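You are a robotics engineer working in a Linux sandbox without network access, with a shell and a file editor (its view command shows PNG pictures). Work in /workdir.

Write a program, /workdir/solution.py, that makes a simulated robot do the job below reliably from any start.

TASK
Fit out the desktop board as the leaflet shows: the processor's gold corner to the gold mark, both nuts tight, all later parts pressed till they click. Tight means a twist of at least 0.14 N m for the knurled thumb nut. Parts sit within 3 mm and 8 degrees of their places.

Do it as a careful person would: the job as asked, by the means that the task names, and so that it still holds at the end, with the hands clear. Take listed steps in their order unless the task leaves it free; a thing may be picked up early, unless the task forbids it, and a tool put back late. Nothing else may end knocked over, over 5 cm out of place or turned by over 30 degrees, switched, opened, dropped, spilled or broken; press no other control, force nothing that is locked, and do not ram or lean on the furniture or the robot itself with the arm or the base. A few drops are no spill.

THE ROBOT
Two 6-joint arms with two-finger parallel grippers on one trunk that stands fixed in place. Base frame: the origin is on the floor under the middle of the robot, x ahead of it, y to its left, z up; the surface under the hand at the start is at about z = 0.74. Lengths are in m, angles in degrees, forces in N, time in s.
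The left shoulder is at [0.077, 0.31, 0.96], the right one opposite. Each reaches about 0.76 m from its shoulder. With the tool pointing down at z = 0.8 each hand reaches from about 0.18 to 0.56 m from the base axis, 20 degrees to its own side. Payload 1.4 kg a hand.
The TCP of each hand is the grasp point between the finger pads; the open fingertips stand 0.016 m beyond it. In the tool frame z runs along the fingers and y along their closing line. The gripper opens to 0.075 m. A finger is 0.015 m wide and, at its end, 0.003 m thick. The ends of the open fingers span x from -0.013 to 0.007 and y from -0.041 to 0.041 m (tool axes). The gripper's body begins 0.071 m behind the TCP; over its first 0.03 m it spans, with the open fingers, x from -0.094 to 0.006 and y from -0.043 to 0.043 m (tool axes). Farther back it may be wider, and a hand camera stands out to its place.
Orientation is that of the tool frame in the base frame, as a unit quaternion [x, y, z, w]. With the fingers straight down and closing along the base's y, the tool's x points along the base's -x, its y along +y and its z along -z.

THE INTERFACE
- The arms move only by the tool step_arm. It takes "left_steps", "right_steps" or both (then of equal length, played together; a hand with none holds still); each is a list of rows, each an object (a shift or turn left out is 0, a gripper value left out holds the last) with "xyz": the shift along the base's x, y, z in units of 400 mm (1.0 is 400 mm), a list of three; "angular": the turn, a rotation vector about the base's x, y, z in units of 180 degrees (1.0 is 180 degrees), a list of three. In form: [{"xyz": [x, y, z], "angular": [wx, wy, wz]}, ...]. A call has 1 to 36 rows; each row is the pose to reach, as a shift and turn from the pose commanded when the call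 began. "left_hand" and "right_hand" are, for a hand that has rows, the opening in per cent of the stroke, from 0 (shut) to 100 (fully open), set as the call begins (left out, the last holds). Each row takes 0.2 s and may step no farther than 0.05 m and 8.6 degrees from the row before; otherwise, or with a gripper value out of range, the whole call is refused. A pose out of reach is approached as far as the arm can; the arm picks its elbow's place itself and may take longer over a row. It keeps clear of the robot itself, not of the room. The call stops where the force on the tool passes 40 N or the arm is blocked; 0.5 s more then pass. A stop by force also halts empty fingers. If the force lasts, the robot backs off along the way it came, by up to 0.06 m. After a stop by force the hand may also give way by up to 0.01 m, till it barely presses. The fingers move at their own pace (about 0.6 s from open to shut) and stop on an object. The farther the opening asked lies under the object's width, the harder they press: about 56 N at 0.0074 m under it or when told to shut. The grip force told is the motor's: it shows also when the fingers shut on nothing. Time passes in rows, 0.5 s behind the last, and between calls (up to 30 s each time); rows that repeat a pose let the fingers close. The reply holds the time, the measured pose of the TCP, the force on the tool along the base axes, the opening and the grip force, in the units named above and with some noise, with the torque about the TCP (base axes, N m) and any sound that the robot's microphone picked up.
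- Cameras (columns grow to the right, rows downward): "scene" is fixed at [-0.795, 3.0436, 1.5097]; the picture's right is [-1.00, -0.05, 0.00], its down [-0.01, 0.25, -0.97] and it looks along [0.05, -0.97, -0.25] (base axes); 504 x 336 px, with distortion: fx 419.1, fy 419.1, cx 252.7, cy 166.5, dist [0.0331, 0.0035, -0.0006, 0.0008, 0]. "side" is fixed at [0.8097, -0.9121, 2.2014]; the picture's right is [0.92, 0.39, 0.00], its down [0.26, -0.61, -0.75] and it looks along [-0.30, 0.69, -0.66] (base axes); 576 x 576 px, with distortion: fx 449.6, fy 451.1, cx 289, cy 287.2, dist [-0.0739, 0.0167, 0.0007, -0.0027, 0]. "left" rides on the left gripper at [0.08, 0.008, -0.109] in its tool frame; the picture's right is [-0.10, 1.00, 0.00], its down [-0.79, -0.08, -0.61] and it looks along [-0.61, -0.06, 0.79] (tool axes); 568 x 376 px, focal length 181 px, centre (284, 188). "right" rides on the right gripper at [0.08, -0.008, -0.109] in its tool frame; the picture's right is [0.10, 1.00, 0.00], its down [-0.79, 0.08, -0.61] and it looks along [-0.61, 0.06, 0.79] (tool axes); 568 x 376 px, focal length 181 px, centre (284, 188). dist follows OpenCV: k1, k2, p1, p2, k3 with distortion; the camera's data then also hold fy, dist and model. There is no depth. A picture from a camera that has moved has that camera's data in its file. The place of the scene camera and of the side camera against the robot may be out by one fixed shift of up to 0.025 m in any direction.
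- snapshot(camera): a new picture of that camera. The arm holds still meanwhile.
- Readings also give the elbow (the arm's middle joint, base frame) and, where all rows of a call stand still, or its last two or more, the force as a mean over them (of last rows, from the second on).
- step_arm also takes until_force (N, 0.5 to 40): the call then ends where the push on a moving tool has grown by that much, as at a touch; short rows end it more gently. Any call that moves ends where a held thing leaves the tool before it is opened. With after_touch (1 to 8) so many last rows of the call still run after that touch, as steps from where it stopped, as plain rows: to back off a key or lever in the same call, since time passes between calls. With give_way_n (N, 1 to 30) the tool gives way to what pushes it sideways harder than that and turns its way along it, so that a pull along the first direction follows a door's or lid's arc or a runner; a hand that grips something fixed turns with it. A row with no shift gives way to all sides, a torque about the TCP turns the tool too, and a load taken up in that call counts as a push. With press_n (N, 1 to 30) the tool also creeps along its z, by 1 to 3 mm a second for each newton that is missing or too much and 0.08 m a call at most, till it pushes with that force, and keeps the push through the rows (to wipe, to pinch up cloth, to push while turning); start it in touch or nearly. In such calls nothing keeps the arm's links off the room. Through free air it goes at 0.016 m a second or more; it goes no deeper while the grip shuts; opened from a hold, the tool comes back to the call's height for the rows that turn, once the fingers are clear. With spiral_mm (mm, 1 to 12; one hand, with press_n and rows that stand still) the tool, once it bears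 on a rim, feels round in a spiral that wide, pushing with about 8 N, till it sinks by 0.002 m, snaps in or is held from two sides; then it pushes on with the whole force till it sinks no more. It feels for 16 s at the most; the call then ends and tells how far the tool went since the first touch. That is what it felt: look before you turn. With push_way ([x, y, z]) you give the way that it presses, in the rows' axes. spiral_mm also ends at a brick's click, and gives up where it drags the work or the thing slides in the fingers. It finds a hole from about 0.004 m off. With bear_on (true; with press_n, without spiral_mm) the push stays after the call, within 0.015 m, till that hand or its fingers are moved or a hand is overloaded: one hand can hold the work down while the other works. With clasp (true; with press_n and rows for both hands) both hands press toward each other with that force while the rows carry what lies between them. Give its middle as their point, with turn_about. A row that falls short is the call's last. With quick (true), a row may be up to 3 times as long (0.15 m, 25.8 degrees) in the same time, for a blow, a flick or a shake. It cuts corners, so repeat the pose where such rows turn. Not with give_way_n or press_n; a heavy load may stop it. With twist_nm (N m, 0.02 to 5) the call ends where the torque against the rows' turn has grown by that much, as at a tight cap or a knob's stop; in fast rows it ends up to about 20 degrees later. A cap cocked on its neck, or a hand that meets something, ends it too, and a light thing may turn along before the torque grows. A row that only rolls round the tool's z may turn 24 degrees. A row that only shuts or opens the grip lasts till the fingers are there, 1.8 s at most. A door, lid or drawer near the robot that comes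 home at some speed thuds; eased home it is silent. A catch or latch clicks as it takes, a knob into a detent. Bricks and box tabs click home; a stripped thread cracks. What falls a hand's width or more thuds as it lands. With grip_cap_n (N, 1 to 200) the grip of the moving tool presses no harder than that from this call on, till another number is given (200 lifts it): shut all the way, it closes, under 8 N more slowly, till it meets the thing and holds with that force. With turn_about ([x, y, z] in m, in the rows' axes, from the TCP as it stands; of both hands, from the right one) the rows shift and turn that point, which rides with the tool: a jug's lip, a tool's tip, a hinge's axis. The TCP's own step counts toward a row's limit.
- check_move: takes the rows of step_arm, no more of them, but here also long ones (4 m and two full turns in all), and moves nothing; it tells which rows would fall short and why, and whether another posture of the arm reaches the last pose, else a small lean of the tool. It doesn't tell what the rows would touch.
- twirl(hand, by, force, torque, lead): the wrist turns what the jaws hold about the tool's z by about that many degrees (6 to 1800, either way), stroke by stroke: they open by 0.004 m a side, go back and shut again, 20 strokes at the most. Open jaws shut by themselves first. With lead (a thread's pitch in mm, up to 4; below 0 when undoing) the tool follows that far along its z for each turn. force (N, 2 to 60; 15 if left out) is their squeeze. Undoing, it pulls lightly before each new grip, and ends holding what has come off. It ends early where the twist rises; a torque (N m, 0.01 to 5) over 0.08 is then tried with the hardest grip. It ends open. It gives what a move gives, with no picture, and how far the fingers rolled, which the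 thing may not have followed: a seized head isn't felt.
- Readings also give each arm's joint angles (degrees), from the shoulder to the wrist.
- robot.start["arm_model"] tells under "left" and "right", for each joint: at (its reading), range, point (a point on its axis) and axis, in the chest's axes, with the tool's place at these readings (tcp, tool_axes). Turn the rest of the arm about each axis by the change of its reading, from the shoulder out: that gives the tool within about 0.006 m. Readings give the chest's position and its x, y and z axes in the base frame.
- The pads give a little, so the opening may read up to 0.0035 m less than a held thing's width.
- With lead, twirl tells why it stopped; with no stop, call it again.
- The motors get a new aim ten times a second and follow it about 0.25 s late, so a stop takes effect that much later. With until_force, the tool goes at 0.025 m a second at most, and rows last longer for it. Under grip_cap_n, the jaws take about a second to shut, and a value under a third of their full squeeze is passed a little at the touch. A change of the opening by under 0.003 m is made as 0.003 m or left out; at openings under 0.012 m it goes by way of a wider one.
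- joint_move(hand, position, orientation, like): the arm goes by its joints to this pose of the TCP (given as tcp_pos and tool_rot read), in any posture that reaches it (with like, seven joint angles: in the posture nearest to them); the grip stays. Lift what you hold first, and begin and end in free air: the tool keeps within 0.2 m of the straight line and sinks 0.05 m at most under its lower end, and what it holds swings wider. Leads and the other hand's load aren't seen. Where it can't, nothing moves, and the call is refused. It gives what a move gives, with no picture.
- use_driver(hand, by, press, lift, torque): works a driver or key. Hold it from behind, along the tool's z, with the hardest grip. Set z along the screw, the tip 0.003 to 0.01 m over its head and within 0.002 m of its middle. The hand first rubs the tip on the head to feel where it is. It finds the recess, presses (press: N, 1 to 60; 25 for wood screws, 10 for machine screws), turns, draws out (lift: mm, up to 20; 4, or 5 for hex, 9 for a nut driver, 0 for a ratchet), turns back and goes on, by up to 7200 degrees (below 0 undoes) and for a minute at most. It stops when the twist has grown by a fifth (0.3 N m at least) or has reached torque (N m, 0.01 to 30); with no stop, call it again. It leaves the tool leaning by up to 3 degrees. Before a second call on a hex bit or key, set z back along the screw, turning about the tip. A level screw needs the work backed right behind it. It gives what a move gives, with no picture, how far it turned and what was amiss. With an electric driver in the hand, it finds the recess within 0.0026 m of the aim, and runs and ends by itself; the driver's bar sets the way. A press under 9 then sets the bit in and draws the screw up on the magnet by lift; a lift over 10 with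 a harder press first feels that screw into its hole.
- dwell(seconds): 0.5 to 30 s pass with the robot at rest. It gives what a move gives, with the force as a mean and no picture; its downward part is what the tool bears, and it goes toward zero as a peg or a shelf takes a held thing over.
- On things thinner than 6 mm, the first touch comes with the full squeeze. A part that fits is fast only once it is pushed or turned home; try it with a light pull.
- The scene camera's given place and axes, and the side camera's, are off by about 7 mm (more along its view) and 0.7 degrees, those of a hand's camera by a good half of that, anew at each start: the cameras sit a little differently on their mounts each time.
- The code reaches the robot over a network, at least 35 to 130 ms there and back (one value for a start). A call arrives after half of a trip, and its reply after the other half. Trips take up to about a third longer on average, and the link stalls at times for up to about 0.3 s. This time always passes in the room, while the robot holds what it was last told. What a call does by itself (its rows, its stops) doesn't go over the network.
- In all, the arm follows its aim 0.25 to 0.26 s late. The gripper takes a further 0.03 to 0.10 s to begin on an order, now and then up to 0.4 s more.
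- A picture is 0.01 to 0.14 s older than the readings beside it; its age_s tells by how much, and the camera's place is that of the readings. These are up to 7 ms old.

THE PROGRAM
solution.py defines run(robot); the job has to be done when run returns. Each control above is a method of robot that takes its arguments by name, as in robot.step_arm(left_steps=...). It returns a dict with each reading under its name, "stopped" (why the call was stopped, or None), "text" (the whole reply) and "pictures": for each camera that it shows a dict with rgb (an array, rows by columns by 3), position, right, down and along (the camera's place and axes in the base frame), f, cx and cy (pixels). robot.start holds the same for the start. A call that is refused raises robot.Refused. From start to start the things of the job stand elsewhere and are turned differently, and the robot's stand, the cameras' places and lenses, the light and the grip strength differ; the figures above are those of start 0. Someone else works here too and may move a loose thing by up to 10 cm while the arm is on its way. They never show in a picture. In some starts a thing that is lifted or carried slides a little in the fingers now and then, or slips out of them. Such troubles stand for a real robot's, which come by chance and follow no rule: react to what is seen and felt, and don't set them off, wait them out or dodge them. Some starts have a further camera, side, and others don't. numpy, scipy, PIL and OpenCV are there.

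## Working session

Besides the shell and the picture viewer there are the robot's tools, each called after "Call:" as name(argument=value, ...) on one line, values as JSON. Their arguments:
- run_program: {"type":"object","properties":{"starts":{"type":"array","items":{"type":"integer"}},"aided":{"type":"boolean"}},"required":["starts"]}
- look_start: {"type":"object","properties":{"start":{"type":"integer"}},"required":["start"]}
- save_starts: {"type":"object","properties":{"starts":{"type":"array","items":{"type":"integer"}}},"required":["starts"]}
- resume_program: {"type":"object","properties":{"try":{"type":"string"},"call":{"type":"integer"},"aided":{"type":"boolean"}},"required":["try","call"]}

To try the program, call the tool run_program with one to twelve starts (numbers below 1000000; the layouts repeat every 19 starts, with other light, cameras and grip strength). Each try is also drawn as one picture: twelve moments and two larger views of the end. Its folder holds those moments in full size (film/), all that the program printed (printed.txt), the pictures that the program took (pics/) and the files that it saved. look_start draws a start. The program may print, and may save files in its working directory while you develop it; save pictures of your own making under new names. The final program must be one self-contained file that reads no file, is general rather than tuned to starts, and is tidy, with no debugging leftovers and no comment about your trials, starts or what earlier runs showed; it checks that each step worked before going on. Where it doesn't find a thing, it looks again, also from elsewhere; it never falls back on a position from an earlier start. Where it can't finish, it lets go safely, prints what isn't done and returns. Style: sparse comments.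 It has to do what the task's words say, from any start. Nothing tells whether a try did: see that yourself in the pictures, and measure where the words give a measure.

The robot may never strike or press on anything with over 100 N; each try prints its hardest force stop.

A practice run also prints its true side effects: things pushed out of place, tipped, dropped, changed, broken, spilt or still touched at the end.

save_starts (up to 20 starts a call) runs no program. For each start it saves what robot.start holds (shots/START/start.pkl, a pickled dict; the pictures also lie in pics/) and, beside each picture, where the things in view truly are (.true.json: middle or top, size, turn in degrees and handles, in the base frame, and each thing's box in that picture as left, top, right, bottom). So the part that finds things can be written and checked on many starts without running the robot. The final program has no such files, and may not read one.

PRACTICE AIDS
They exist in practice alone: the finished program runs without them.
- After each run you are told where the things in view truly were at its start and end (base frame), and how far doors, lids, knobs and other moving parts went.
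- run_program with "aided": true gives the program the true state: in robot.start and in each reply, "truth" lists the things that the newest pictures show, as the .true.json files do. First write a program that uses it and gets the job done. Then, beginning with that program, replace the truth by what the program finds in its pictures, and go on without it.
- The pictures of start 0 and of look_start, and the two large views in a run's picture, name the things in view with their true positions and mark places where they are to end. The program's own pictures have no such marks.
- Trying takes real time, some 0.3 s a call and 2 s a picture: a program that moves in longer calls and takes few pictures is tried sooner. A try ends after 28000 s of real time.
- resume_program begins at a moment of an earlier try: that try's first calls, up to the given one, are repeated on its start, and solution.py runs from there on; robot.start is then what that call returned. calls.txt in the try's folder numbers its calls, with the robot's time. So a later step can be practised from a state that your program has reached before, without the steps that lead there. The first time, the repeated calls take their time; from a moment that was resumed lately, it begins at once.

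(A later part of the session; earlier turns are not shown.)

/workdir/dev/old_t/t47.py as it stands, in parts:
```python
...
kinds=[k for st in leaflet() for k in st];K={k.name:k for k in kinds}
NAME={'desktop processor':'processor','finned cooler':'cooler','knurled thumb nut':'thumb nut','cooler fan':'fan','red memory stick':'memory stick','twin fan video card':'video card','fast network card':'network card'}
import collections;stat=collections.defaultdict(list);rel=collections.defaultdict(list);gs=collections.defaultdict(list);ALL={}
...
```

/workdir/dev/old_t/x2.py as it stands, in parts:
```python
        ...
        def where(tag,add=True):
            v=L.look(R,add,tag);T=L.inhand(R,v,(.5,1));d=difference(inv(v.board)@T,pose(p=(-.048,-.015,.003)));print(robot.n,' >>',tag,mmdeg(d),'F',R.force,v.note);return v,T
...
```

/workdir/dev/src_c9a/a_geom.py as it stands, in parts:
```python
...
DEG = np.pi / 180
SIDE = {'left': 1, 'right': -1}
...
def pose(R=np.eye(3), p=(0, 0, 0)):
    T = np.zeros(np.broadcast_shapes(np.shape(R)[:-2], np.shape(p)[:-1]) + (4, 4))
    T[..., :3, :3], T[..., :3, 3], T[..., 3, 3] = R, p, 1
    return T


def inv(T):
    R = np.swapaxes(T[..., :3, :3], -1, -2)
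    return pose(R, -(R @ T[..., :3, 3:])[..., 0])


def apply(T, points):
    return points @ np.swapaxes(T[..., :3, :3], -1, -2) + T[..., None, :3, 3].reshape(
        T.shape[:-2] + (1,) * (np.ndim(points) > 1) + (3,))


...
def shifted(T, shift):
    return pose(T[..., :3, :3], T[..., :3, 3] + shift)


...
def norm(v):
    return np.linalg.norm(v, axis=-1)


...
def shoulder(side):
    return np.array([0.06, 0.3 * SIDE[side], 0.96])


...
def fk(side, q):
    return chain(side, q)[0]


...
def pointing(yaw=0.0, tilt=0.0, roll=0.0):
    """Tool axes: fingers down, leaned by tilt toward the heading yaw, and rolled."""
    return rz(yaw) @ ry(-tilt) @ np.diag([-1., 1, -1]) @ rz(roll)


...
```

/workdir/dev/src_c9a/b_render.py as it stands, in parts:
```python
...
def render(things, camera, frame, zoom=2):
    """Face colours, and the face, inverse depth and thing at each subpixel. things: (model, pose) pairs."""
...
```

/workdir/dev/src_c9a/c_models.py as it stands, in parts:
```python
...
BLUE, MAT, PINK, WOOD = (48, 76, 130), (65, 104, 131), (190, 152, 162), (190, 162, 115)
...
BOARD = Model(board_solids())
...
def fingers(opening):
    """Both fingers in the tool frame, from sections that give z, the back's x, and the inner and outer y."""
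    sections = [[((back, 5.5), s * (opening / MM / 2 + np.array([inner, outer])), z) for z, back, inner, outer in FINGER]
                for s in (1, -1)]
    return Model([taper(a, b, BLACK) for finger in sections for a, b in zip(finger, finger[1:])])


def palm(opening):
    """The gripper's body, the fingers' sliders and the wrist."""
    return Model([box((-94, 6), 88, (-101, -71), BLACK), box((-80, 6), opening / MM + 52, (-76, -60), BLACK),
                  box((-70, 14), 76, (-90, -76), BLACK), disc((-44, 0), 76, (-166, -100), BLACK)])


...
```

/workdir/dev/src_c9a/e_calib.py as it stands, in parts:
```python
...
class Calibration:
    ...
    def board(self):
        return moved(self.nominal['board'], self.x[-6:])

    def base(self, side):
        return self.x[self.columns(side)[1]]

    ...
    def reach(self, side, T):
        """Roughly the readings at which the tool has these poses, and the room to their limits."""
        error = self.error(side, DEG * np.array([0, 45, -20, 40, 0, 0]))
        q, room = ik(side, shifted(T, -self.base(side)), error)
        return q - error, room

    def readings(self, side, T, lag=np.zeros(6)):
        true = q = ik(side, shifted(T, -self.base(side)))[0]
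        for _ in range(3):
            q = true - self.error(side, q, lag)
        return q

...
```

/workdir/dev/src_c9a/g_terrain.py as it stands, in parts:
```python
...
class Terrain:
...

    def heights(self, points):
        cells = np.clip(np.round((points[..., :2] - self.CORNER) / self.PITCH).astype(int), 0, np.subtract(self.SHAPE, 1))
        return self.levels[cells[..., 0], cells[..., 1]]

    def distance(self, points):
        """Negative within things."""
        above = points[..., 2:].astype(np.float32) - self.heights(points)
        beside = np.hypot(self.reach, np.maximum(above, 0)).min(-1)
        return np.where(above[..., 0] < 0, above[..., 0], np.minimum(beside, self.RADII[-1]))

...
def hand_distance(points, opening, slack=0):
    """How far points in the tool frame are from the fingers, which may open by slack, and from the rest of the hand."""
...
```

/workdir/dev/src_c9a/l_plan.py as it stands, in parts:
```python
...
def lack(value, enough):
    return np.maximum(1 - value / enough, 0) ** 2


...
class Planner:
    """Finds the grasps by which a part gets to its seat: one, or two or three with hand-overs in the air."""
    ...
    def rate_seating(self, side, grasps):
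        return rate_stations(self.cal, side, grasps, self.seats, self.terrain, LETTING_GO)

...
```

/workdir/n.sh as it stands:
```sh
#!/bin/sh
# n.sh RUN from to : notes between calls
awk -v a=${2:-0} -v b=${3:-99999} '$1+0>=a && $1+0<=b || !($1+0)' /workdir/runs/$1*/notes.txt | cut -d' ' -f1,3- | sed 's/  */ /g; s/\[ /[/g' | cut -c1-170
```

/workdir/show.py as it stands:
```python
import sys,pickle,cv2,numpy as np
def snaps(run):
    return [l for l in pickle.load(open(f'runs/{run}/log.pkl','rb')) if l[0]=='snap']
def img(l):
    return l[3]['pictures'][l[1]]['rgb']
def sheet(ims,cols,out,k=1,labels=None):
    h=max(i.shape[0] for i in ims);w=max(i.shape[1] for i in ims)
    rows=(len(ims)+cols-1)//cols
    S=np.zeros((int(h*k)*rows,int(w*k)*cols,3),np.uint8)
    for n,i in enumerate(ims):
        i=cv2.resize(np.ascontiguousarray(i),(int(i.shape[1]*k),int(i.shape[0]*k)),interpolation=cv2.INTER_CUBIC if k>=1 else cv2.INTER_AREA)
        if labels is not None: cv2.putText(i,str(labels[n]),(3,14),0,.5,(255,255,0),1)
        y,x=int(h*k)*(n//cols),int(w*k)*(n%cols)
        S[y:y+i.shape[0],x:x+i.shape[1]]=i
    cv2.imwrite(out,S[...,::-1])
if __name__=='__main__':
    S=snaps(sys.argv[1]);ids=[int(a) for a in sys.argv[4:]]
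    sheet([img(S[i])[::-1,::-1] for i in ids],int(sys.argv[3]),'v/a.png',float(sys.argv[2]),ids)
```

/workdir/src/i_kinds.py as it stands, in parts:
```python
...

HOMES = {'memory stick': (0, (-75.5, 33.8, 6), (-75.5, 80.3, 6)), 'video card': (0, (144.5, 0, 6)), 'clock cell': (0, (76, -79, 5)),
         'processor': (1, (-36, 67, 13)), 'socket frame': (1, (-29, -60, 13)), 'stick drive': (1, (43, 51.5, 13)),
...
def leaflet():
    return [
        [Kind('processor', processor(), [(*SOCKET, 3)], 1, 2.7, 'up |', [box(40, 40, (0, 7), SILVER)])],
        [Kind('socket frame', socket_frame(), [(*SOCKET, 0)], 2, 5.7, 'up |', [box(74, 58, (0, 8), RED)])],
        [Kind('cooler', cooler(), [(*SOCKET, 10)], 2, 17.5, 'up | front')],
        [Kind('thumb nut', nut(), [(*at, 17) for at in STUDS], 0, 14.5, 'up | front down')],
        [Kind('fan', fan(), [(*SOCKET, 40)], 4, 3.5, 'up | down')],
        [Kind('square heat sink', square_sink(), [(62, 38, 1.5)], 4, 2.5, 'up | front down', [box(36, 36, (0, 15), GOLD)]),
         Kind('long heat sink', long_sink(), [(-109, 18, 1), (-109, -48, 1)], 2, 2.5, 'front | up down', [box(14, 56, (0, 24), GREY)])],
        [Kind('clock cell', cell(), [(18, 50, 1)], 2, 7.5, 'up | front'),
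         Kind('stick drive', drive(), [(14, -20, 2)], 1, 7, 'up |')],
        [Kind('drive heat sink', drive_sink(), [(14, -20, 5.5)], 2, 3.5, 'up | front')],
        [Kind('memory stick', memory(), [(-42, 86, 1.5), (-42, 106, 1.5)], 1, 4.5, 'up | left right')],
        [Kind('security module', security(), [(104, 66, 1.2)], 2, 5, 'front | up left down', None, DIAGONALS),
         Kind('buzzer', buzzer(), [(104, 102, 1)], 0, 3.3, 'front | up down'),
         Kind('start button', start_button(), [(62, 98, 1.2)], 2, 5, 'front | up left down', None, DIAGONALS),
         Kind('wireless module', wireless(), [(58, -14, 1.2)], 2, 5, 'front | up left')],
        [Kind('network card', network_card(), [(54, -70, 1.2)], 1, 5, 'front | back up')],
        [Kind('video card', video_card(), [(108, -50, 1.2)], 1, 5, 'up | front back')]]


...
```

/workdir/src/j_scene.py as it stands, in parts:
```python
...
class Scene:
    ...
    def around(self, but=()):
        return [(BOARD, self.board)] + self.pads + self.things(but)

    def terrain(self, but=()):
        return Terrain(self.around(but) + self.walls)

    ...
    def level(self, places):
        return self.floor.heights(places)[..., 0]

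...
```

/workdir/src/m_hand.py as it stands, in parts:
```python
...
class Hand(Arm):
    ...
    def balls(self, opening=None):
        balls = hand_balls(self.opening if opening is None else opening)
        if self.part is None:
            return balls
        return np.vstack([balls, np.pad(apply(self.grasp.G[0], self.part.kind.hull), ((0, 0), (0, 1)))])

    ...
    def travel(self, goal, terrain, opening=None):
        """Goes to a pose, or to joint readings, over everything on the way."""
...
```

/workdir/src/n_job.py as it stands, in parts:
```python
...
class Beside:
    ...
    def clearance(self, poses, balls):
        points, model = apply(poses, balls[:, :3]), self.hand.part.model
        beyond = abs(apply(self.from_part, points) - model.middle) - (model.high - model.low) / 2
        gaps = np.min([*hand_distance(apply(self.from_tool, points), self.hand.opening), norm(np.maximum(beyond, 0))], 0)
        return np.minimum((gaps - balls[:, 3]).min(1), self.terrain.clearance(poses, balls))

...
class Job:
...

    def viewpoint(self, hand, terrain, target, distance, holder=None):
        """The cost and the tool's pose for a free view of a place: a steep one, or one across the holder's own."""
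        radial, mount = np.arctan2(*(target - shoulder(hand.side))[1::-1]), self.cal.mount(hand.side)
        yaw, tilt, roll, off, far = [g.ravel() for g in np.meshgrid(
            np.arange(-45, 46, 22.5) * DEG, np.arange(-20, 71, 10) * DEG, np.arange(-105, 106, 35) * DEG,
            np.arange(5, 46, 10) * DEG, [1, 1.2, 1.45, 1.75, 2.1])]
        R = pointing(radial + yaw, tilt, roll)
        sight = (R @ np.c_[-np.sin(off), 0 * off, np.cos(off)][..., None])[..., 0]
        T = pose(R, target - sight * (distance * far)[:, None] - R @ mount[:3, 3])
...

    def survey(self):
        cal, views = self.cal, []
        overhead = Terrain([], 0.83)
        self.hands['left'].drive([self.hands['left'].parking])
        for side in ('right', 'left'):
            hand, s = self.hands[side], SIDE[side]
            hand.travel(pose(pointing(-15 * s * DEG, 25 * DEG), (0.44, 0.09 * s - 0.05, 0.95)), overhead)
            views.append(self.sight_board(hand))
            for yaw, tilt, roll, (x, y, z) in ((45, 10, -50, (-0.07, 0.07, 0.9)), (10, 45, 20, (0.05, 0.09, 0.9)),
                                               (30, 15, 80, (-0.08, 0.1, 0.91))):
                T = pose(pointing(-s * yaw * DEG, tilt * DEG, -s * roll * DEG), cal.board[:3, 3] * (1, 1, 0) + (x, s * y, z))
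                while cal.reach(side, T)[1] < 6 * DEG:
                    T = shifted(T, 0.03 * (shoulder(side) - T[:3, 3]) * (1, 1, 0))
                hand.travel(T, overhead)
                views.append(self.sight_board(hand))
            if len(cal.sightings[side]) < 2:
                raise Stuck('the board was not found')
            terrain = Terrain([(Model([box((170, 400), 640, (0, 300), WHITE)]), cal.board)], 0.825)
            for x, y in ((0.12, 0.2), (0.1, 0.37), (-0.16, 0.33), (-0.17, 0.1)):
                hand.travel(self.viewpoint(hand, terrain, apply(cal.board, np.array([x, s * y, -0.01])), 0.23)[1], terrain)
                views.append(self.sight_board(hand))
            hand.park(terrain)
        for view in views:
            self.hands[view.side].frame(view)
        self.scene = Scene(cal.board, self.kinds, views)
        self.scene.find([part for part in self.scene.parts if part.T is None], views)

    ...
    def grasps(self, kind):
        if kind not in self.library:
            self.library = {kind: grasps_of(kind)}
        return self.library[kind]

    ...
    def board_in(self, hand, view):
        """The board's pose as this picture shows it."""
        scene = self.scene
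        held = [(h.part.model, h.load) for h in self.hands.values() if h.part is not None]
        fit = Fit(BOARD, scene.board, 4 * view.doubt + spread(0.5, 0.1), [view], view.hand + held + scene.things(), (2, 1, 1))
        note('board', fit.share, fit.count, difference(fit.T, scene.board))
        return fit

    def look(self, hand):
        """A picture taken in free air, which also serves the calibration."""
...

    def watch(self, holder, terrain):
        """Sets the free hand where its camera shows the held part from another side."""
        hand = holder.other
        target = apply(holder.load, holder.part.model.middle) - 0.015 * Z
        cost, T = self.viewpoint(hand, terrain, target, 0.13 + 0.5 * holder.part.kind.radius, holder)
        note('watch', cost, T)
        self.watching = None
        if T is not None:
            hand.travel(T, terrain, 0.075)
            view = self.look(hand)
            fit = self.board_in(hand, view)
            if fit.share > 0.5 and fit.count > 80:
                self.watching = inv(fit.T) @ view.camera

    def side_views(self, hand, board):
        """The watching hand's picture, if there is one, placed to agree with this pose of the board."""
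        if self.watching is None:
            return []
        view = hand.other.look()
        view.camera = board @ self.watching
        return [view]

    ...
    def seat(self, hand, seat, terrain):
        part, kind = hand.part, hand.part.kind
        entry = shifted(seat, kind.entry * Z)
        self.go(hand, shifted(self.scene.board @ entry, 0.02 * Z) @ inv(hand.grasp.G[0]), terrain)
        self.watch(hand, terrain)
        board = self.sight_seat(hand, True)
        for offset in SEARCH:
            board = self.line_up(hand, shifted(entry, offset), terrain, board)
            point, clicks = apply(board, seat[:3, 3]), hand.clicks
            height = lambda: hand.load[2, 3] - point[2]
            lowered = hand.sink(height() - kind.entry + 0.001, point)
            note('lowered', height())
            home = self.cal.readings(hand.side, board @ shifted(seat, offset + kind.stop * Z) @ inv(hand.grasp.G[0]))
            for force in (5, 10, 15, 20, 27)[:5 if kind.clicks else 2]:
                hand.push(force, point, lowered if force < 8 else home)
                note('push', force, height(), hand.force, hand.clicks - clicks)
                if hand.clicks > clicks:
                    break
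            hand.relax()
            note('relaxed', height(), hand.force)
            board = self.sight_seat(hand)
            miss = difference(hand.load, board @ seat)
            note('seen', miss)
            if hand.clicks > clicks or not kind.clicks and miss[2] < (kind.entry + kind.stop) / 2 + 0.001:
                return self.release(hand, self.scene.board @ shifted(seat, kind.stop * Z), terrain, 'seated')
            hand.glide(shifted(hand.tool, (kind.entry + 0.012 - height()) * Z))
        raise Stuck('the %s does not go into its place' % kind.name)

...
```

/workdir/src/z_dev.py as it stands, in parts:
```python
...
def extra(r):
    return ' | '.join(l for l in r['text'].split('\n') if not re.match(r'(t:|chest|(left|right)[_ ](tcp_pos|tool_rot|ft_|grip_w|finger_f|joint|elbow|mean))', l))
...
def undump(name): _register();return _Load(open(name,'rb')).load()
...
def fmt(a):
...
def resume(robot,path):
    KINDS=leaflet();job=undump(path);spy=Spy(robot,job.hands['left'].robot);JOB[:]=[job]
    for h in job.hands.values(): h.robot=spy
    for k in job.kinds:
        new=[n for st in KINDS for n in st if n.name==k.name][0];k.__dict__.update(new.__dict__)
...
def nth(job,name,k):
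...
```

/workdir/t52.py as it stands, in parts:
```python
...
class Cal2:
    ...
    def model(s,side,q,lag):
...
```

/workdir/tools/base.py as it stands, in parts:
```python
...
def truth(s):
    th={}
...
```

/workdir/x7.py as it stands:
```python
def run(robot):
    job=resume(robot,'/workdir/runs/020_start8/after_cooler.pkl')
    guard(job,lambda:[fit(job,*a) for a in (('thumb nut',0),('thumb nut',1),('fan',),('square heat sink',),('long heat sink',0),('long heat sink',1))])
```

View /workdir/v/a.png

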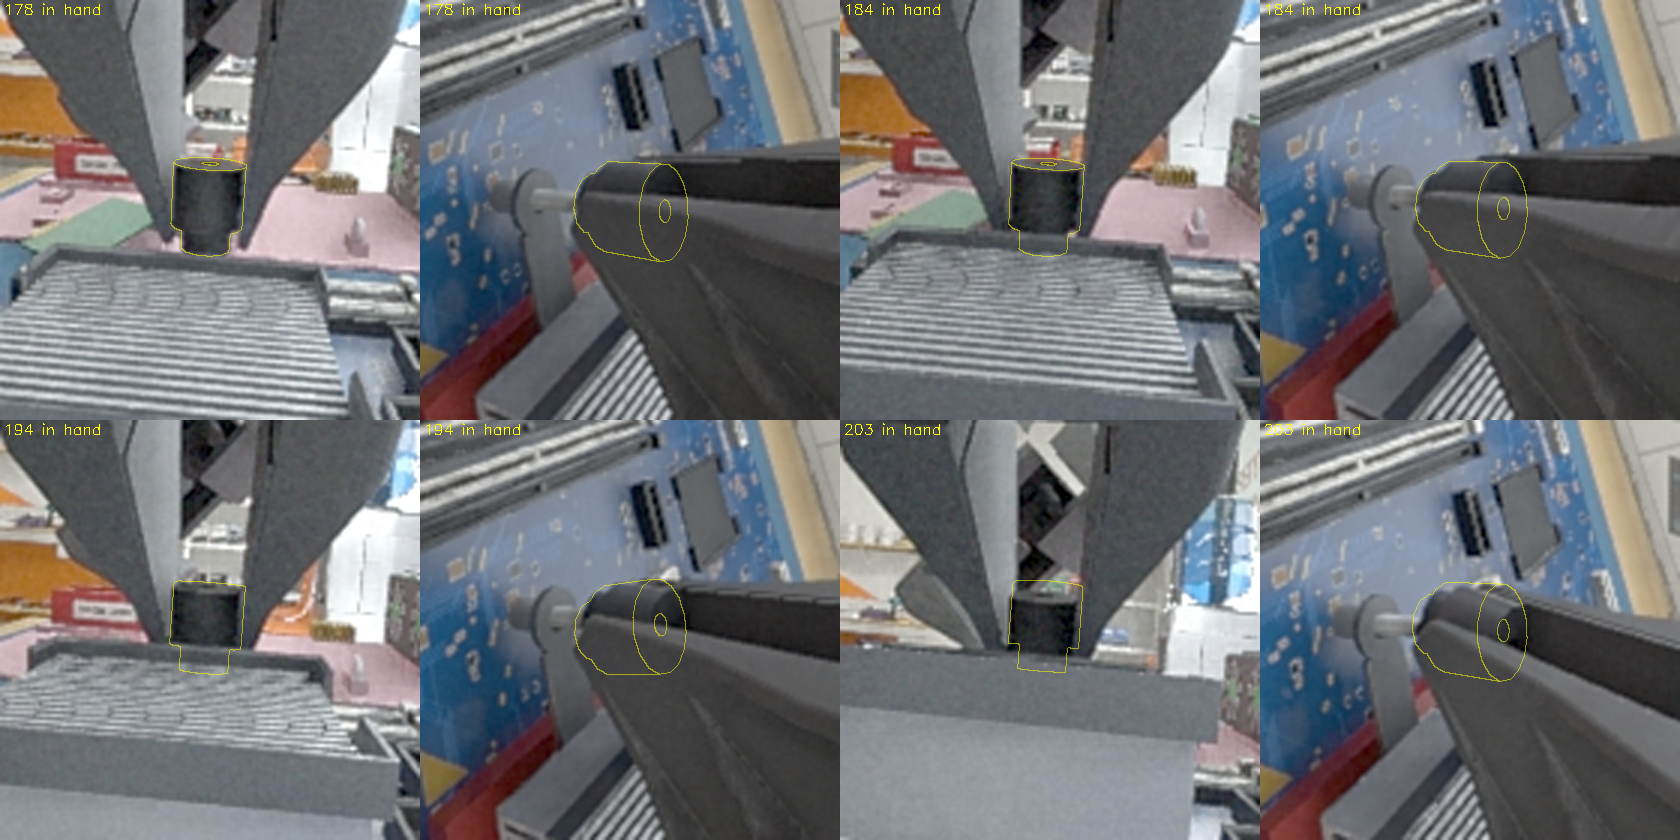

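```bash
cd /workdir && cat > tools/lg.py <<'E'
# usage: lg.py RUN from to : raw log lines
import sys
exec(open('/workdir/tools/base.py').read());exec(open('/workdir/src/z_dev.py').read())
run=glob.glob('runs/%s*'%sys.argv[1])[0];SH,LG=undump(run+'/log.pkl')
for n,name,kw,r in LG:
    if int(sys.argv[2])<=n<=int(sys.argv[3]) and name!='snapshot':
        s=sys.argv[4] if len(sys.argv)>4 else 'right'
        print(n,name[:5],{k:v for k,v in kw.items() if k in('press_n','left_hand','right_hand','twist_nm')},np.array(r[s+'_tcp_pos'])*1e3,np.array(r[s+'_ft_force']),r[s+'_grip_width'],extra(r)[:150])
E
python tools/lg.py 031 538 543; python tools/lg.py 031 571 575;  ./n.sh 031 580 | grep -E "push 2|seen|heard"; cat tools/base.py
```

```text
538 step_ {} [461.7 -40.  810.8] [ 1.3 -0.2 17.8] 0.0571 
539 step_ {} [460.9 -40.8 808.7] [ 0.7  0.2 21.5] 0.0571 
540 step_ {} [458.8 -41.1 805. ] [ 3.1  0.3 27.5] 0.0571 heard: snap
541 step_ {'press_n': 30} [457.7 -41.7 800.8] [ 2.5  0.5 30.1] 0.0571 
542 joint {} [462.  -38.8 812.2] [-1.7 -1.1  5. ] 0.0571 
543 step_ {} [462.2 -38.9 813.7] [-1.4 -0.3 -0.9] 0.0571 
571 step_ {} [462.1 -41.1 810. ] [-1.   0.1 15.6] 0.0575 
572 step_ {} [461.3 -41.1 808.6] [-1.5 -1.6 21.8] 0.0575 
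573 step_ {} [458.  -42.9 801.2] [-3.  -1.  27.5] 0.0575 
574 step_ {'press_n': 30} [457.7 -42.8 800.9] [-3.7 -3.1 30. ] 0.0575 
575 joint {} [462.3 -39.8 812.7] [-1.9 -2.2  5.2] 0.0575 
585 push 20 -5.4mm [-0.3 -0.1 22.9] 0
588 push 27 -0.3mm [-3.1 -2. 4.7] 0
590 seen [-0.4 0.7 1.9 0.2 -0.6 -0.1]
600 push 20 -4.3mm [0. 0. 23.4] 0
603 push 27 -0.3mm [-1.9 -2. 4.9] 0
605 seen [0. 0.7 2.3 -3.4 -0.1 0. ]
615 push 20 -4.2mm [-0.4 -2.9 24.2] 0
618 push 27 0.5mm [-1.2 -0.4 5. ] 0
620 seen [3.7 0.1 3.1 -0.7 -1. 0.1]
628 push 20 -3.4mm [-0.4 0.1 22.8] 0
631 push 27 -0.1mm [-2. -1.5 5.8] 0
633 seen [-0. 0.6 2.2 -1.4 -0.4 -0.4]
import sys,os,glob,pickle,time
os.chdir('/workdir');sys.path.insert(0,'/workdir')
for _f in sorted(glob.glob('src/[a-y]_*.py')): exec(compile(open(_f).read(),_f,'exec'))
from show import snaps,img,sheet
np.set_printoptions(precision=2,suppress=True,linewidth=170)
def gam(im,g=.6): return (255*np.clip(im/255,0,1)**g).astype(np.uint8)
def load8():
    ids,C=pickle.load(open('poses8.pkl','rb'));S=snaps('004_start8');return [img(S[i]) for i in ids],C
def outline(im,things,C,frame,k=5,g=.6,col=(255,255,0)):
    u0,v0,u1,v1=frame
    o=cv2.resize(gam(im[v0:v1,u0:u1],g),None,fx=k,fy=k,interpolation=cv2.INTER_CUBIC)
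    if things:
        c,f,n,ow=render(things,C,frame,k);c=c[f]
        e=np.zeros(f.shape,bool);e[1:]|=abs(c[1:]-c[:-1]).max(2)>3;e[:,1:]|=abs(c[:,1:]-c[:,:-1]).max(2)>3
        o[e]=(o[e]*.45+np.array(col)*.55).astype(np.uint8)
    return o[::-1,::-1]
sys.modules['sol']=sys.modules['__main__']
def mmdeg(d): return np.r_[d[:3]*1e3,d[3:]/DEG]
def data(s):
    cal,V=pickle.load(open('data/s%d.pkl'%s,'rb'))
    for v in V:
        v.blocked=outline_mask(v.camera,bodies_of([(palm(v.opening),v.tool)]),3);v.hand=[(fingers(v.opening),v.tool)];v.backdrop=None
        balance(v,np.ones(3),cal.board)
    return cal,V
def mosaic(cal,V,x,y,z,pitch=.001,power=6):
    g=np.stack(np.meshgrid(np.arange(x[1],x[0],-pitch),np.arange(y[1],y[0],-pitch),indexing='ij'),-1);p=apply(cal.board,np.c_[g.reshape(-1,2),np.full(g[...,0].size,z)]).reshape(g.shape[:2]+(3,));tot=0;wt=1e-9
    for v in V:
        px=project(v.camera,p);d=p-v.camera[:3,3];ok=(d@v.camera[:3,2]>.01)&(px>0).all(-1)&(px<(567,375)).all(-1)&(sample(v.blocked|outline_mask(v.camera,bodies_of(v.hand),2),px)==0)
        w=(ok*(-d[...,2]/norm(d)**2/5)**power)[...,None];tot=tot+w*sample(v.pixels/v.gain,px);wt=wt+w
    return np.clip(tot/wt,0,255).astype(np.uint8)
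import json
def truth(s):
    th={}
    for f in glob.glob(f'shots/{s}/pics/*.true.json'):
        for t in json.load(open(f))['things']: th[(t['name'],tuple(t['centre']))]=t
    return list(th.values())
```

```bash
cd /workdir && python - <<'E'
s=open('src/n_job.py').read()
a=s.index('    def viewpoint(self');b=s.index('    def survey(self')
s=s[:a]+'''    def viewpoints(self, hand, terrain, target, distance):
        """Free poses of the tool that show a place, each with its readings and the cost of its distance and posture."""
        radial, mount = np.arctan2(*(target - shoulder(hand.side))[1::-1]), self.cal.mount(hand.side)
        yaw, tilt, roll, off, far = [g.ravel() for g in np.meshgrid(
            np.arange(-45, 46, 22.5) * DEG, np.arange(-20, 71, 10) * DEG, np.arange(-105, 106, 35) * DEG,
            np.arange(-7, 46, 13) * DEG, [1, 1.2, 1.45, 1.75, 2.1])]
        R = pointing(radial + yaw, tilt, roll)
        sight = (R @ np.c_[-np.sin(off), 0 * off, np.cos(off)][..., None])[..., 0]
        T = pose(R, target - sight * (distance * far)[:, None] - R @ mount[:3, 3])
        q, room = self.cal.reach(hand.side, T)
        cost = 2 * (far - 1) + 2 * (off - 22 * DEG) ** 2 + 0.1 * norm(q - hand.q) + 0.1 * abs(roll)
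        ok = np.flatnonzero(room > 6 * DEG)
        ok = ok[terrain.clearance(T[ok], hand.balls(0.075)[::2]) > hand.ROOM + 0.001]
        return T[ok], q[ok], cost[ok], sight[ok]

    def viewpoint(self, hand, terrain, target, distance):
        """The cost and the tool's pose for a steep, free view of a place."""
        T, _, cost, sight = self.viewpoints(hand, terrain, target, distance)
        ray = target - sight[:, None] * np.linspace(0.03, distance, 25)[:, None]
        cost = cost + 4 * (1 + sight[:, 2]) + 3 * (terrain.distance(ray).min(1) < 0.003)
        return (cost.min(), T[cost.argmin()]) if len(cost) else (np.inf, None)

    def crossing_view(self, holder, tool, terrain):
        """The other tool's pose for a view of the held part that adds the most to the holder's own, if there is one."""
        hand, kind, load = holder.other, holder.part.kind, tool @ holder.grasp.G[0]
        target = apply(load, kind.model.middle)
        T, q, cost, sight = self.viewpoints(hand, terrain, target, 0.13 + 0.5 * kind.radius)
        own = target - (tool @ self.cal.mount(holder.side))[:3, 3]
        cost = cost / 2 - np.log(1.01 - (sight @ own / norm(own)) ** 2) + 2 * lack(-sight[:, 2], 0.5)
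        ok = np.argsort(cost)[:1500]
        ok = ok[hand.room(q[ok], terrain, 0.075, 0.015) > hand.ROOM][:600] if len(ok) else ok
        marks, normals = apply(load, kind.skin.points[::7]), kind.skin.normals[::7] @ load[:3, :3].T
        back = (T[ok] @ self.cal.mount(hand.side))[:, None, :3, 3] - marks
        ray = marks[:, None] + back[:, :, None] * np.geomspace(0.02, 0.9, 14)[:, None]
        free = np.minimum(*hand_distance(apply(inv(tool), ray), holder.opening)).min(2) > 0
        free &= (ray[..., 2] > terrain.height(ray)).all(2)
        facing = np.maximum((back * normals).sum(2), 0)
        cost = cost[ok] - 1.5 * np.log((facing * free).sum(1) / facing.sum(1) + 0.01)
        return T[ok[cost.argmin()]] if len(ok) else None

'''+s[b:]
a=s.index('    def watch(self');b=s.index('    def side_views(self')
s=s[:a]+'''    def watch(self, holder, tool, terrain):
        """Sets the free hand where its camera shows the held part from another side."""
        hand, T, self.watching = holder.other, self.crossing_view(holder, tool, terrain), None
        note('watch', T)
        if T is not None:
            hand.travel(T, terrain, 0.075)
            view = self.look(hand)
            fit = self.board_in(hand, view)
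            if fit.share > 0.5 and fit.count > 80:
                self.watching = inv(fit.T) @ view.camera

'''+s[b:]
s=s.replace("self.watch(hand, terrain)","self.watch(hand, shifted(hand.tool, -0.018 * Z), terrain)")
open('src/n_job.py','w').write(s)
s=open('src/g_terrain.py').read()
s=s.replace('''    def heights(self, points):
        cells = np.clip(np.round((points[..., :2] - self.CORNER) / self.PITCH).astype(int), 0, np.subtract(self.SHAPE, 1))
        return self.levels[cells[..., 0], cells[..., 1]]
''','''    def height(self, points, level=0):
        cells = np.clip(np.round((points[..., :2] - self.CORNER) / self.PITCH).astype(int), 0, np.subtract(self.SHAPE, 1))
        return self.levels[cells[..., 0], cells[..., 1], level]
''').replace("self.heights(points)","self.height(points, slice(None))")
open('src/g_terrain.py','w').write(s)
s=open('src/j_scene.py').read()
s=s.replace("self.floor.heights(places)[..., 0]","self.floor.height(places)")
open('src/j_scene.py','w').write(s)
E
grep -n "heights" src/*.py
cat > tools/dev.py <<'E'
exec(open('/workdir/tools/base.py').read());exec(open('/workdir/src/z_dev.py').read())
def note(*a,view=None,show=()):
    if a[0]!='run': print(' '.join(fmt(x) for x in a))
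class NoRobot:
    start=None;Refused=Exception
def job_of(run,name='state'): return resume(NoRobot(),glob.glob('runs/%s*'%run)[0]+'/%s.pkl'%name)
def put(hand,T,opening=None):
    hand.q=hand.aim=hand.cal.readings(hand.side,T)
    if opening is not None: hand.opening=opening
def synth(job,camera,extra=()):
    th=job.scene.around()+list(extra)
    for h in job.hands.values():
        th+=[(fingers(h.opening),h.tool),(palm(h.opening),h.tool)]+([(h.part.model,h.load)] if h.part else [])
    th=[(m,T) for m,T in th if apply(inv(camera)@T,m.corners)[:,2].min()>0.003 or m is BOARD]
    c,f,n,o=render(th,camera,(0,0,568,376),1);c[0]=MAT
    return np.clip(c[f],0,255).astype(np.uint8)[::-1,::-1].copy()
E
cat > tools/t63.py <<'E'
exec(open('/workdir/tools/dev.py').read())
ims=[]
for name,k in (('thumb nut',0),('thumb nut',1),('fan',0),('long heat sink',0),('clock cell',0),('security module',0)):
    job=job_of('020','after_cooler');sc=job.scene;part=nth(job,name,k);kind=part.kind
    pl=Planner(job.cal,job.grasps(kind),sc.board@kind.seats[k]@kind.twins,sc.terrain([part]))
    side=min(SIDE,key=lambda s:pl.ends[s].min());g=pl.grasps[[pl.ends[side].argmin()]]
    if 'nut' in name:
        side='right';m=np.where(abs(pl.grasps.G[:,2,2]+.76)<.03,pl.ends[side],np.inf);g=pl.grasps[[m.argmin()]]
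    h=job.hands[side];h.part,h.grasp,part.state=part,g,'held';S=pl.seats[pl.rate_seating(side,g)[1][0]]
    T=shifted(S,kind.entry*Z)@inv(g.G[0]);put(h,shifted(T,.018*Z),g.width[0]);put(h.other,fk(h.other.side,h.other.parking))
    t=time.time();V=job.crossing_view(h,T,pl.terrain);note(name,side,T,V,time.time()-t)
    put(h,T);put(h.other,V,.075);ims.append(synth(job,V@job.cal.mount(h.other.side)))
sheet(ims,3,'v/a.png',1)
E
python tools/t63.py
```

```text
thumb nut right at[464   9 803] z[ 0.    0.64 -0.77] y[-1. -0. -0.] at[533  90 808] z[ 0.27 -0.42 -0.87] y[-0.67  0.57 -0.48] 0.40
thumb nut right at[ 469 -106  803] z[-0.32  0.56 -0.77] y[-0.87 -0.5  -0.  ] at[ 359 -128  822] z[ 0.36 -0.35 -0.87] y[ 0.41 -0.77  0.48] 0.30
fan right at[464 -41 814] z[ 0.  0. -1.] y[-1. -0. -0.] at[352 -15 817] z[ 0.72 -0.61 -0.34] y[ 0.09 -0.41  0.91] 0.36
long heat sink left at[401  -7 777] z[ 0.09  0.   -1.  ] y[-0.  1.  0.] at[ 375 -145  877] z[ 0.06  0.76 -0.64] y[-0.79  0.43  0.44] 0.48
clock cell left at[530  28 788] z[ 0.   -0.34 -0.94] y[-1. -0. -0.] at[438 -16 908] z[ 0.92 -0.17 -0.34] y[0.34 0.77 0.54] 0.34
security module left at[610  41 784] z[ 0.64  0.   -0.77] y[-0.  1.  0.] at[582 -54 829] z[ 0.2   0.84 -0.5 ] y[-0.86 -0.09 -0.5 ] 0.26
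```

View /workdir/v/a.png

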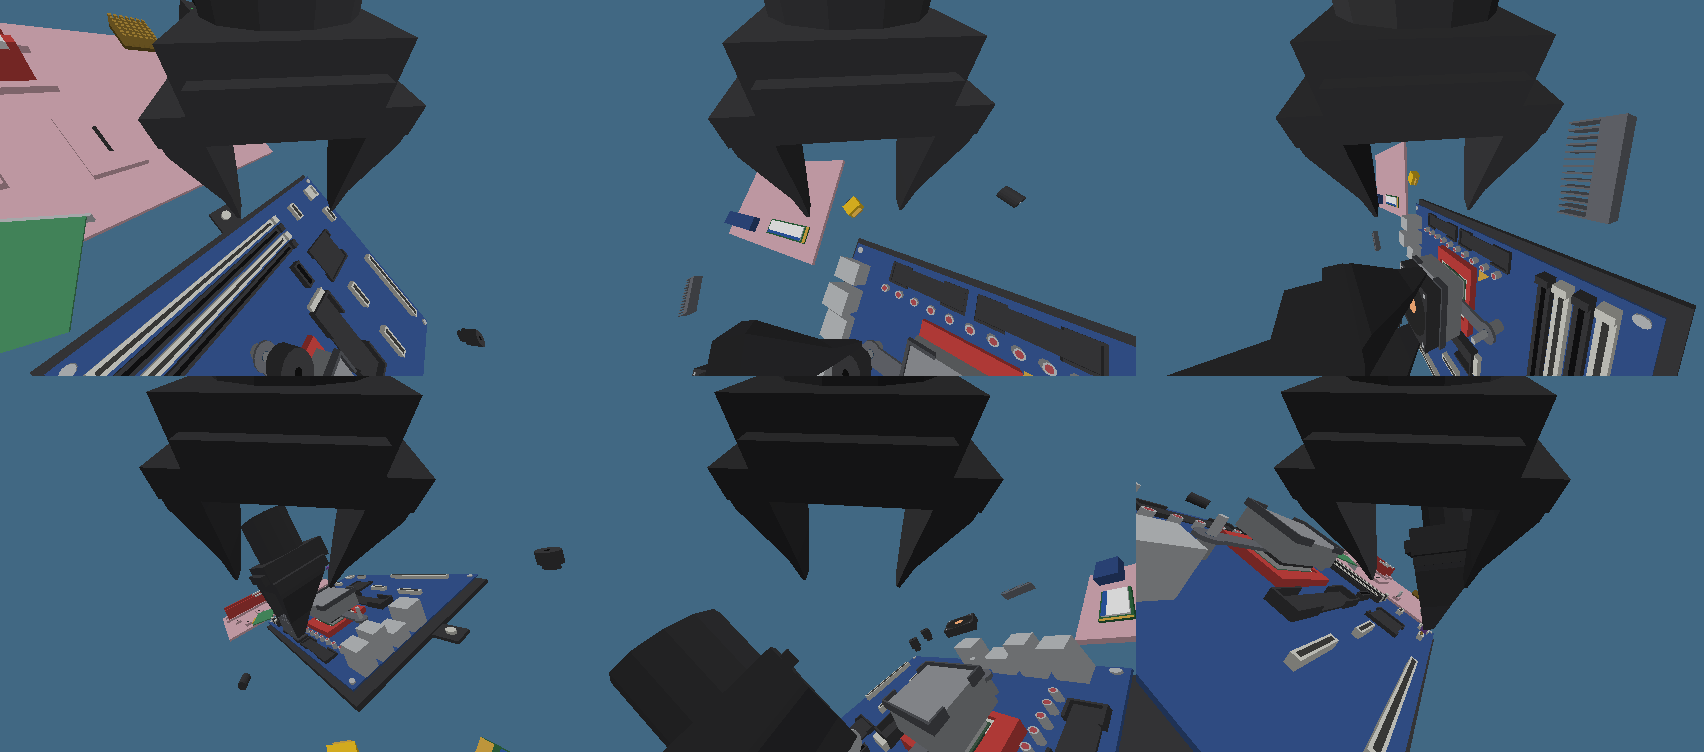

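```bash
cd /workdir && grep -n "def rays" -A8 src/b_render.py; grep -n "WIDTH, HEIGHT\|^FOCAL\|^CENTRE" src/b_render.py; python - <<'E'
s=open('src/n_job.py').read()
a=s.index('        yaw, tilt, roll, off, far = [');b=s.index('        ok = np.flatnonzero(room > 6 * DEG)')
s=s[:a]+'''        yaw, tilt, roll, right, down, far = np.random.default_rng(0).uniform(
            (-50 * DEG, -20 * DEG, -108 * DEG, -0.8, -0.65, 0), (50 * DEG, 70 * DEG, 108 * DEG, 0.8, -0.2, 1), (12000, 6)).T
        R, far = pointing(radial + yaw, tilt, roll), 1 + 1.3 * far ** 2
        sight = (R @ mount[:3, :3] @ np.c_[right, down, 1 + 0 * far][..., None])[..., 0]
        sight /= norm(sight)[:, None]
        T = pose(R, target - sight * (distance * far)[:, None] - R @ mount[:3, 3])
        q, room = self.cal.reach(hand.side, T)
        cost = 2 * (far - 1) + 0.6 * right ** 2 + 2 * (down + 0.3) ** 2 + 0.1 * norm(q - hand.q) + 0.1 * abs(roll)
'''+s[b:]
open('src/n_job.py','w').write(s)
E
python tools/t63.py
```

```text
74:def rays(camera, pixels):
75-    return np.concatenate([(pixels - CENTRE) / FOCAL, np.ones_like(pixels[..., :1])], -1) @ camera[:3, :3].T
76-
77-
78-def window(camera, points, margin):
79-    pixels = project(camera, points)
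80-    low = np.clip(pixels.min(0) - margin, 0, (WIDTH, HEIGHT)).astype(int)
81-    high = np.clip(pixels.max(0) + margin + 1, 0, (WIDTH, HEIGHT)).astype(int)
82-    return (*low, *high)
4:WIDTH, HEIGHT, FOCAL = 568, 376, 181.0
5:CENTRE = np.array([283.5, 187.5])
80:    low = np.clip(pixels.min(0) - margin, 0, (WIDTH, HEIGHT)).astype(int)
81:    high = np.clip(pixels.max(0) + margin + 1, 0, (WIDTH, HEIGHT)).astype(int)
thumb nut right at[464   9 803] z[ 0.    0.64 -0.77] y[-1. -0. -0.] at[464 106 821] z[ 0.18 -0.2  -0.96] y[-0.82  0.51 -0.26] 0.47
thumb nut right at[ 469 -106  803] z[-0.32  0.56 -0.77] y[-0.87 -0.5  -0.  ] at[544 -72 861] z[ 0.54 -0.68 -0.5 ] y[-0.48  0.24 -0.84] 0.44
fan right at[464 -41 814] z[ 0.  0. -1.] y[-1. -0. -0.] None 0.42Traceback (most recent call last):
  File "/workdir/tools/t63.py", line 12, in <module>
    put(h,T);put(h.other,V,.075);ims.append(synth(job,V@job.cal.mount(h.other.side)))
             ~~~^^^^^^^^^^^^^^^^
  File "<string>", line 8, in put
  File "src/e_calib.py", line 77, in readings
    true = q = ik(side, shifted(T, -self.base(side)))[0]
                        ~~~~~~~^^^^^^^^^^^^^^^^^^^^^
  File "src/a_geom.py", line 70, in shifted
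    return pose(T[..., :3, :3], T[..., :3, 3] + shift)
                ~^^^^^^^^^^^^^
TypeError: 'NoneType' object is not subscriptable
```

View /workdir/v/a.png

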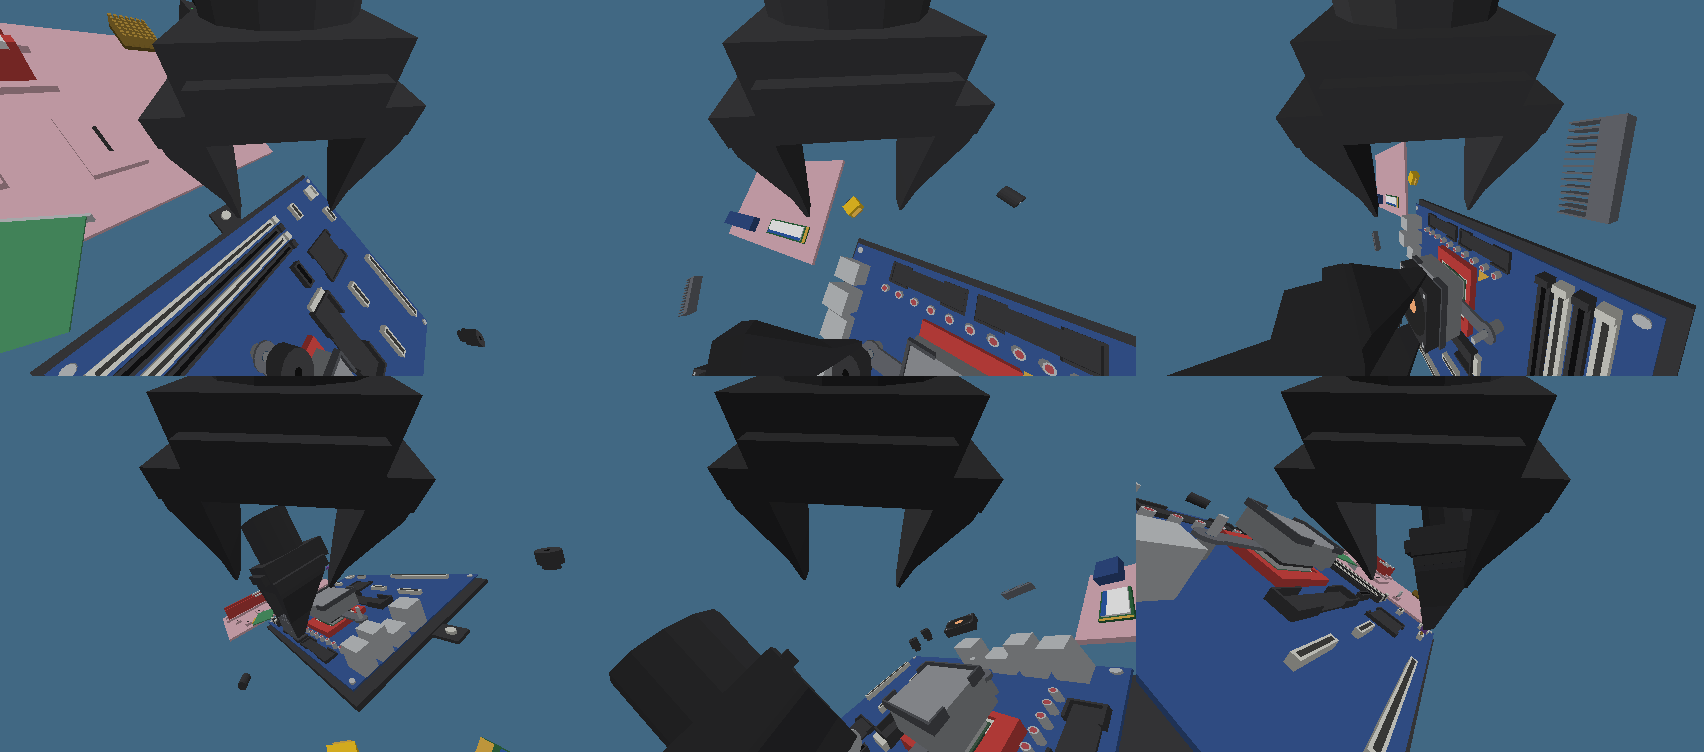

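```bash
cd /workdir && python - <<'E'
s=open('src/n_job.py').read()
s=s.replace('''        ok = np.argsort(cost)[:1500]
        ok = ok[hand.room(q[ok], terrain, 0.075, 0.015) > hand.ROOM][:600] if len(ok) else ok
''','''        ok = np.argsort(cost)
        ok = ok[hand.room(q[ok], terrain, 0.075, 0.012) > hand.ROOM][:600] if len(ok) else ok
''')
open('src/n_job.py','w').write(s)
E
python tools/t63.py
```

```text
thumb nut right at[464   9 803] z[ 0.    0.64 -0.77] y[-1. -0. -0.] at[521  99 800] z[ 0.15 -0.25 -0.96] y[-0.16  0.95 -0.27] 1.65
thumb nut right at[ 469 -106  803] z[-0.32  0.56 -0.77] y[-0.87 -0.5  -0.  ] at[539 -75 848] z[ 0.49 -0.66 -0.57] y[-0.48  0.35 -0.81] 0.91
fan right at[464 -41 814] z[ 0.  0. -1.] y[-1. -0. -0.] at[447 121 832] z[ 0.1  -0.54 -0.84] y[-0.25  0.8  -0.54] 1.23
long heat sink left at[401  -7 777] z[ 0.09  0.   -1.  ] y[-0.  1.  0.] at[ 415 -148  812] z[ 0.41  0.49 -0.77] y[-0.15  0.87  0.47] 1.43
clock cell left at[530  28 788] z[ 0.   -0.34 -0.94] y[-1. -0. -0.] at[608 -56 814] z[ 0.37  0.52 -0.77] y[-0.57  0.78  0.26] 0.80
security module left at[610  41 784] z[ 0.64  0.   -0.77] y[-0.  1.  0.] at[658 -59 855] z[ 0.43  0.82 -0.38] y[-0.9   0.4  -0.16] 0.58
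```

View /workdir/v/a.png

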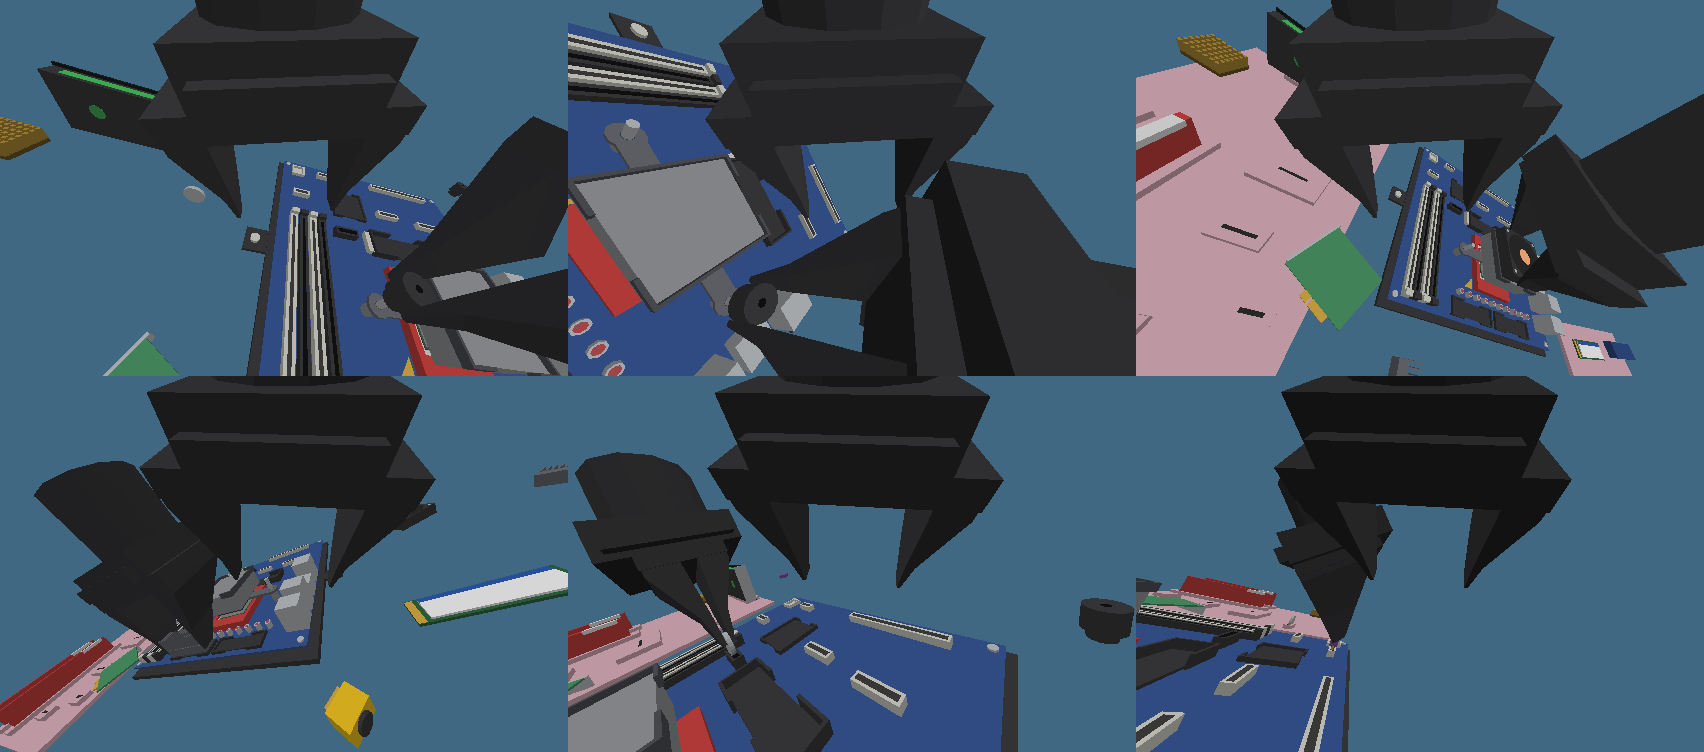

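```bash
cd /workdir && cat dev/t*.py 2>/dev/null | head -0; cat tools/t60.py | head -40; python - <<'E'
exec(open('/workdir/tools/base.py').read())
for s in range(19):
    print(s,' '.join('%s(%d,%d)'%(t['name'].replace('knurled thumb ','').replace(' heat sink','').replace('finned ','').replace('cooler fan','fan').replace(' module','').replace('fast ','').replace(' card',''),t['centre'][0]*1e3,t['centre'][1]*1e3) for t in truth(s) if min(np.hypot(t['centre'][0]-.06,t['centre'][1]-y) for y in(.3,-.3))>.6 and 'board' not in t['name']))
E
```

```text
0 nut(735,-17) long(702,-184) square(712,308)
1 nut(698,-263) fan(742,-361)
2 nut(666,84) fan(778,-393)
3 nut(713,-474) fan(683,-307)
4 
5 long(730,-439)
6 square(661,240)
7 fan(721,-413)
8 nut(686,-194) nut(690,-238)
9 fan(787,-340) long(683,-311) long(631,100)
10 nut(786,-314) square(686,270) network(625,92)
11 nut(704,-344) fan(787,-341) twin fan video(701,261)
12 nut(651,93) wireless(698,249)
13 nut(693,-289) fan(718,-366) long(666,-479)
14 nut(653,-169) long(769,-340) square(649,72)
15 nut(680,-327) nut(704,-79) long(783,232)
16 nut(705,-79) fan(723,-344)
17 fan(733,-416) long(675,-529) long(702,-55) twin fan video(654,161)
18 cooler(765,-460) fan(646,-466) long(753,216)cat: tools/t60.py: No such file or directory
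```

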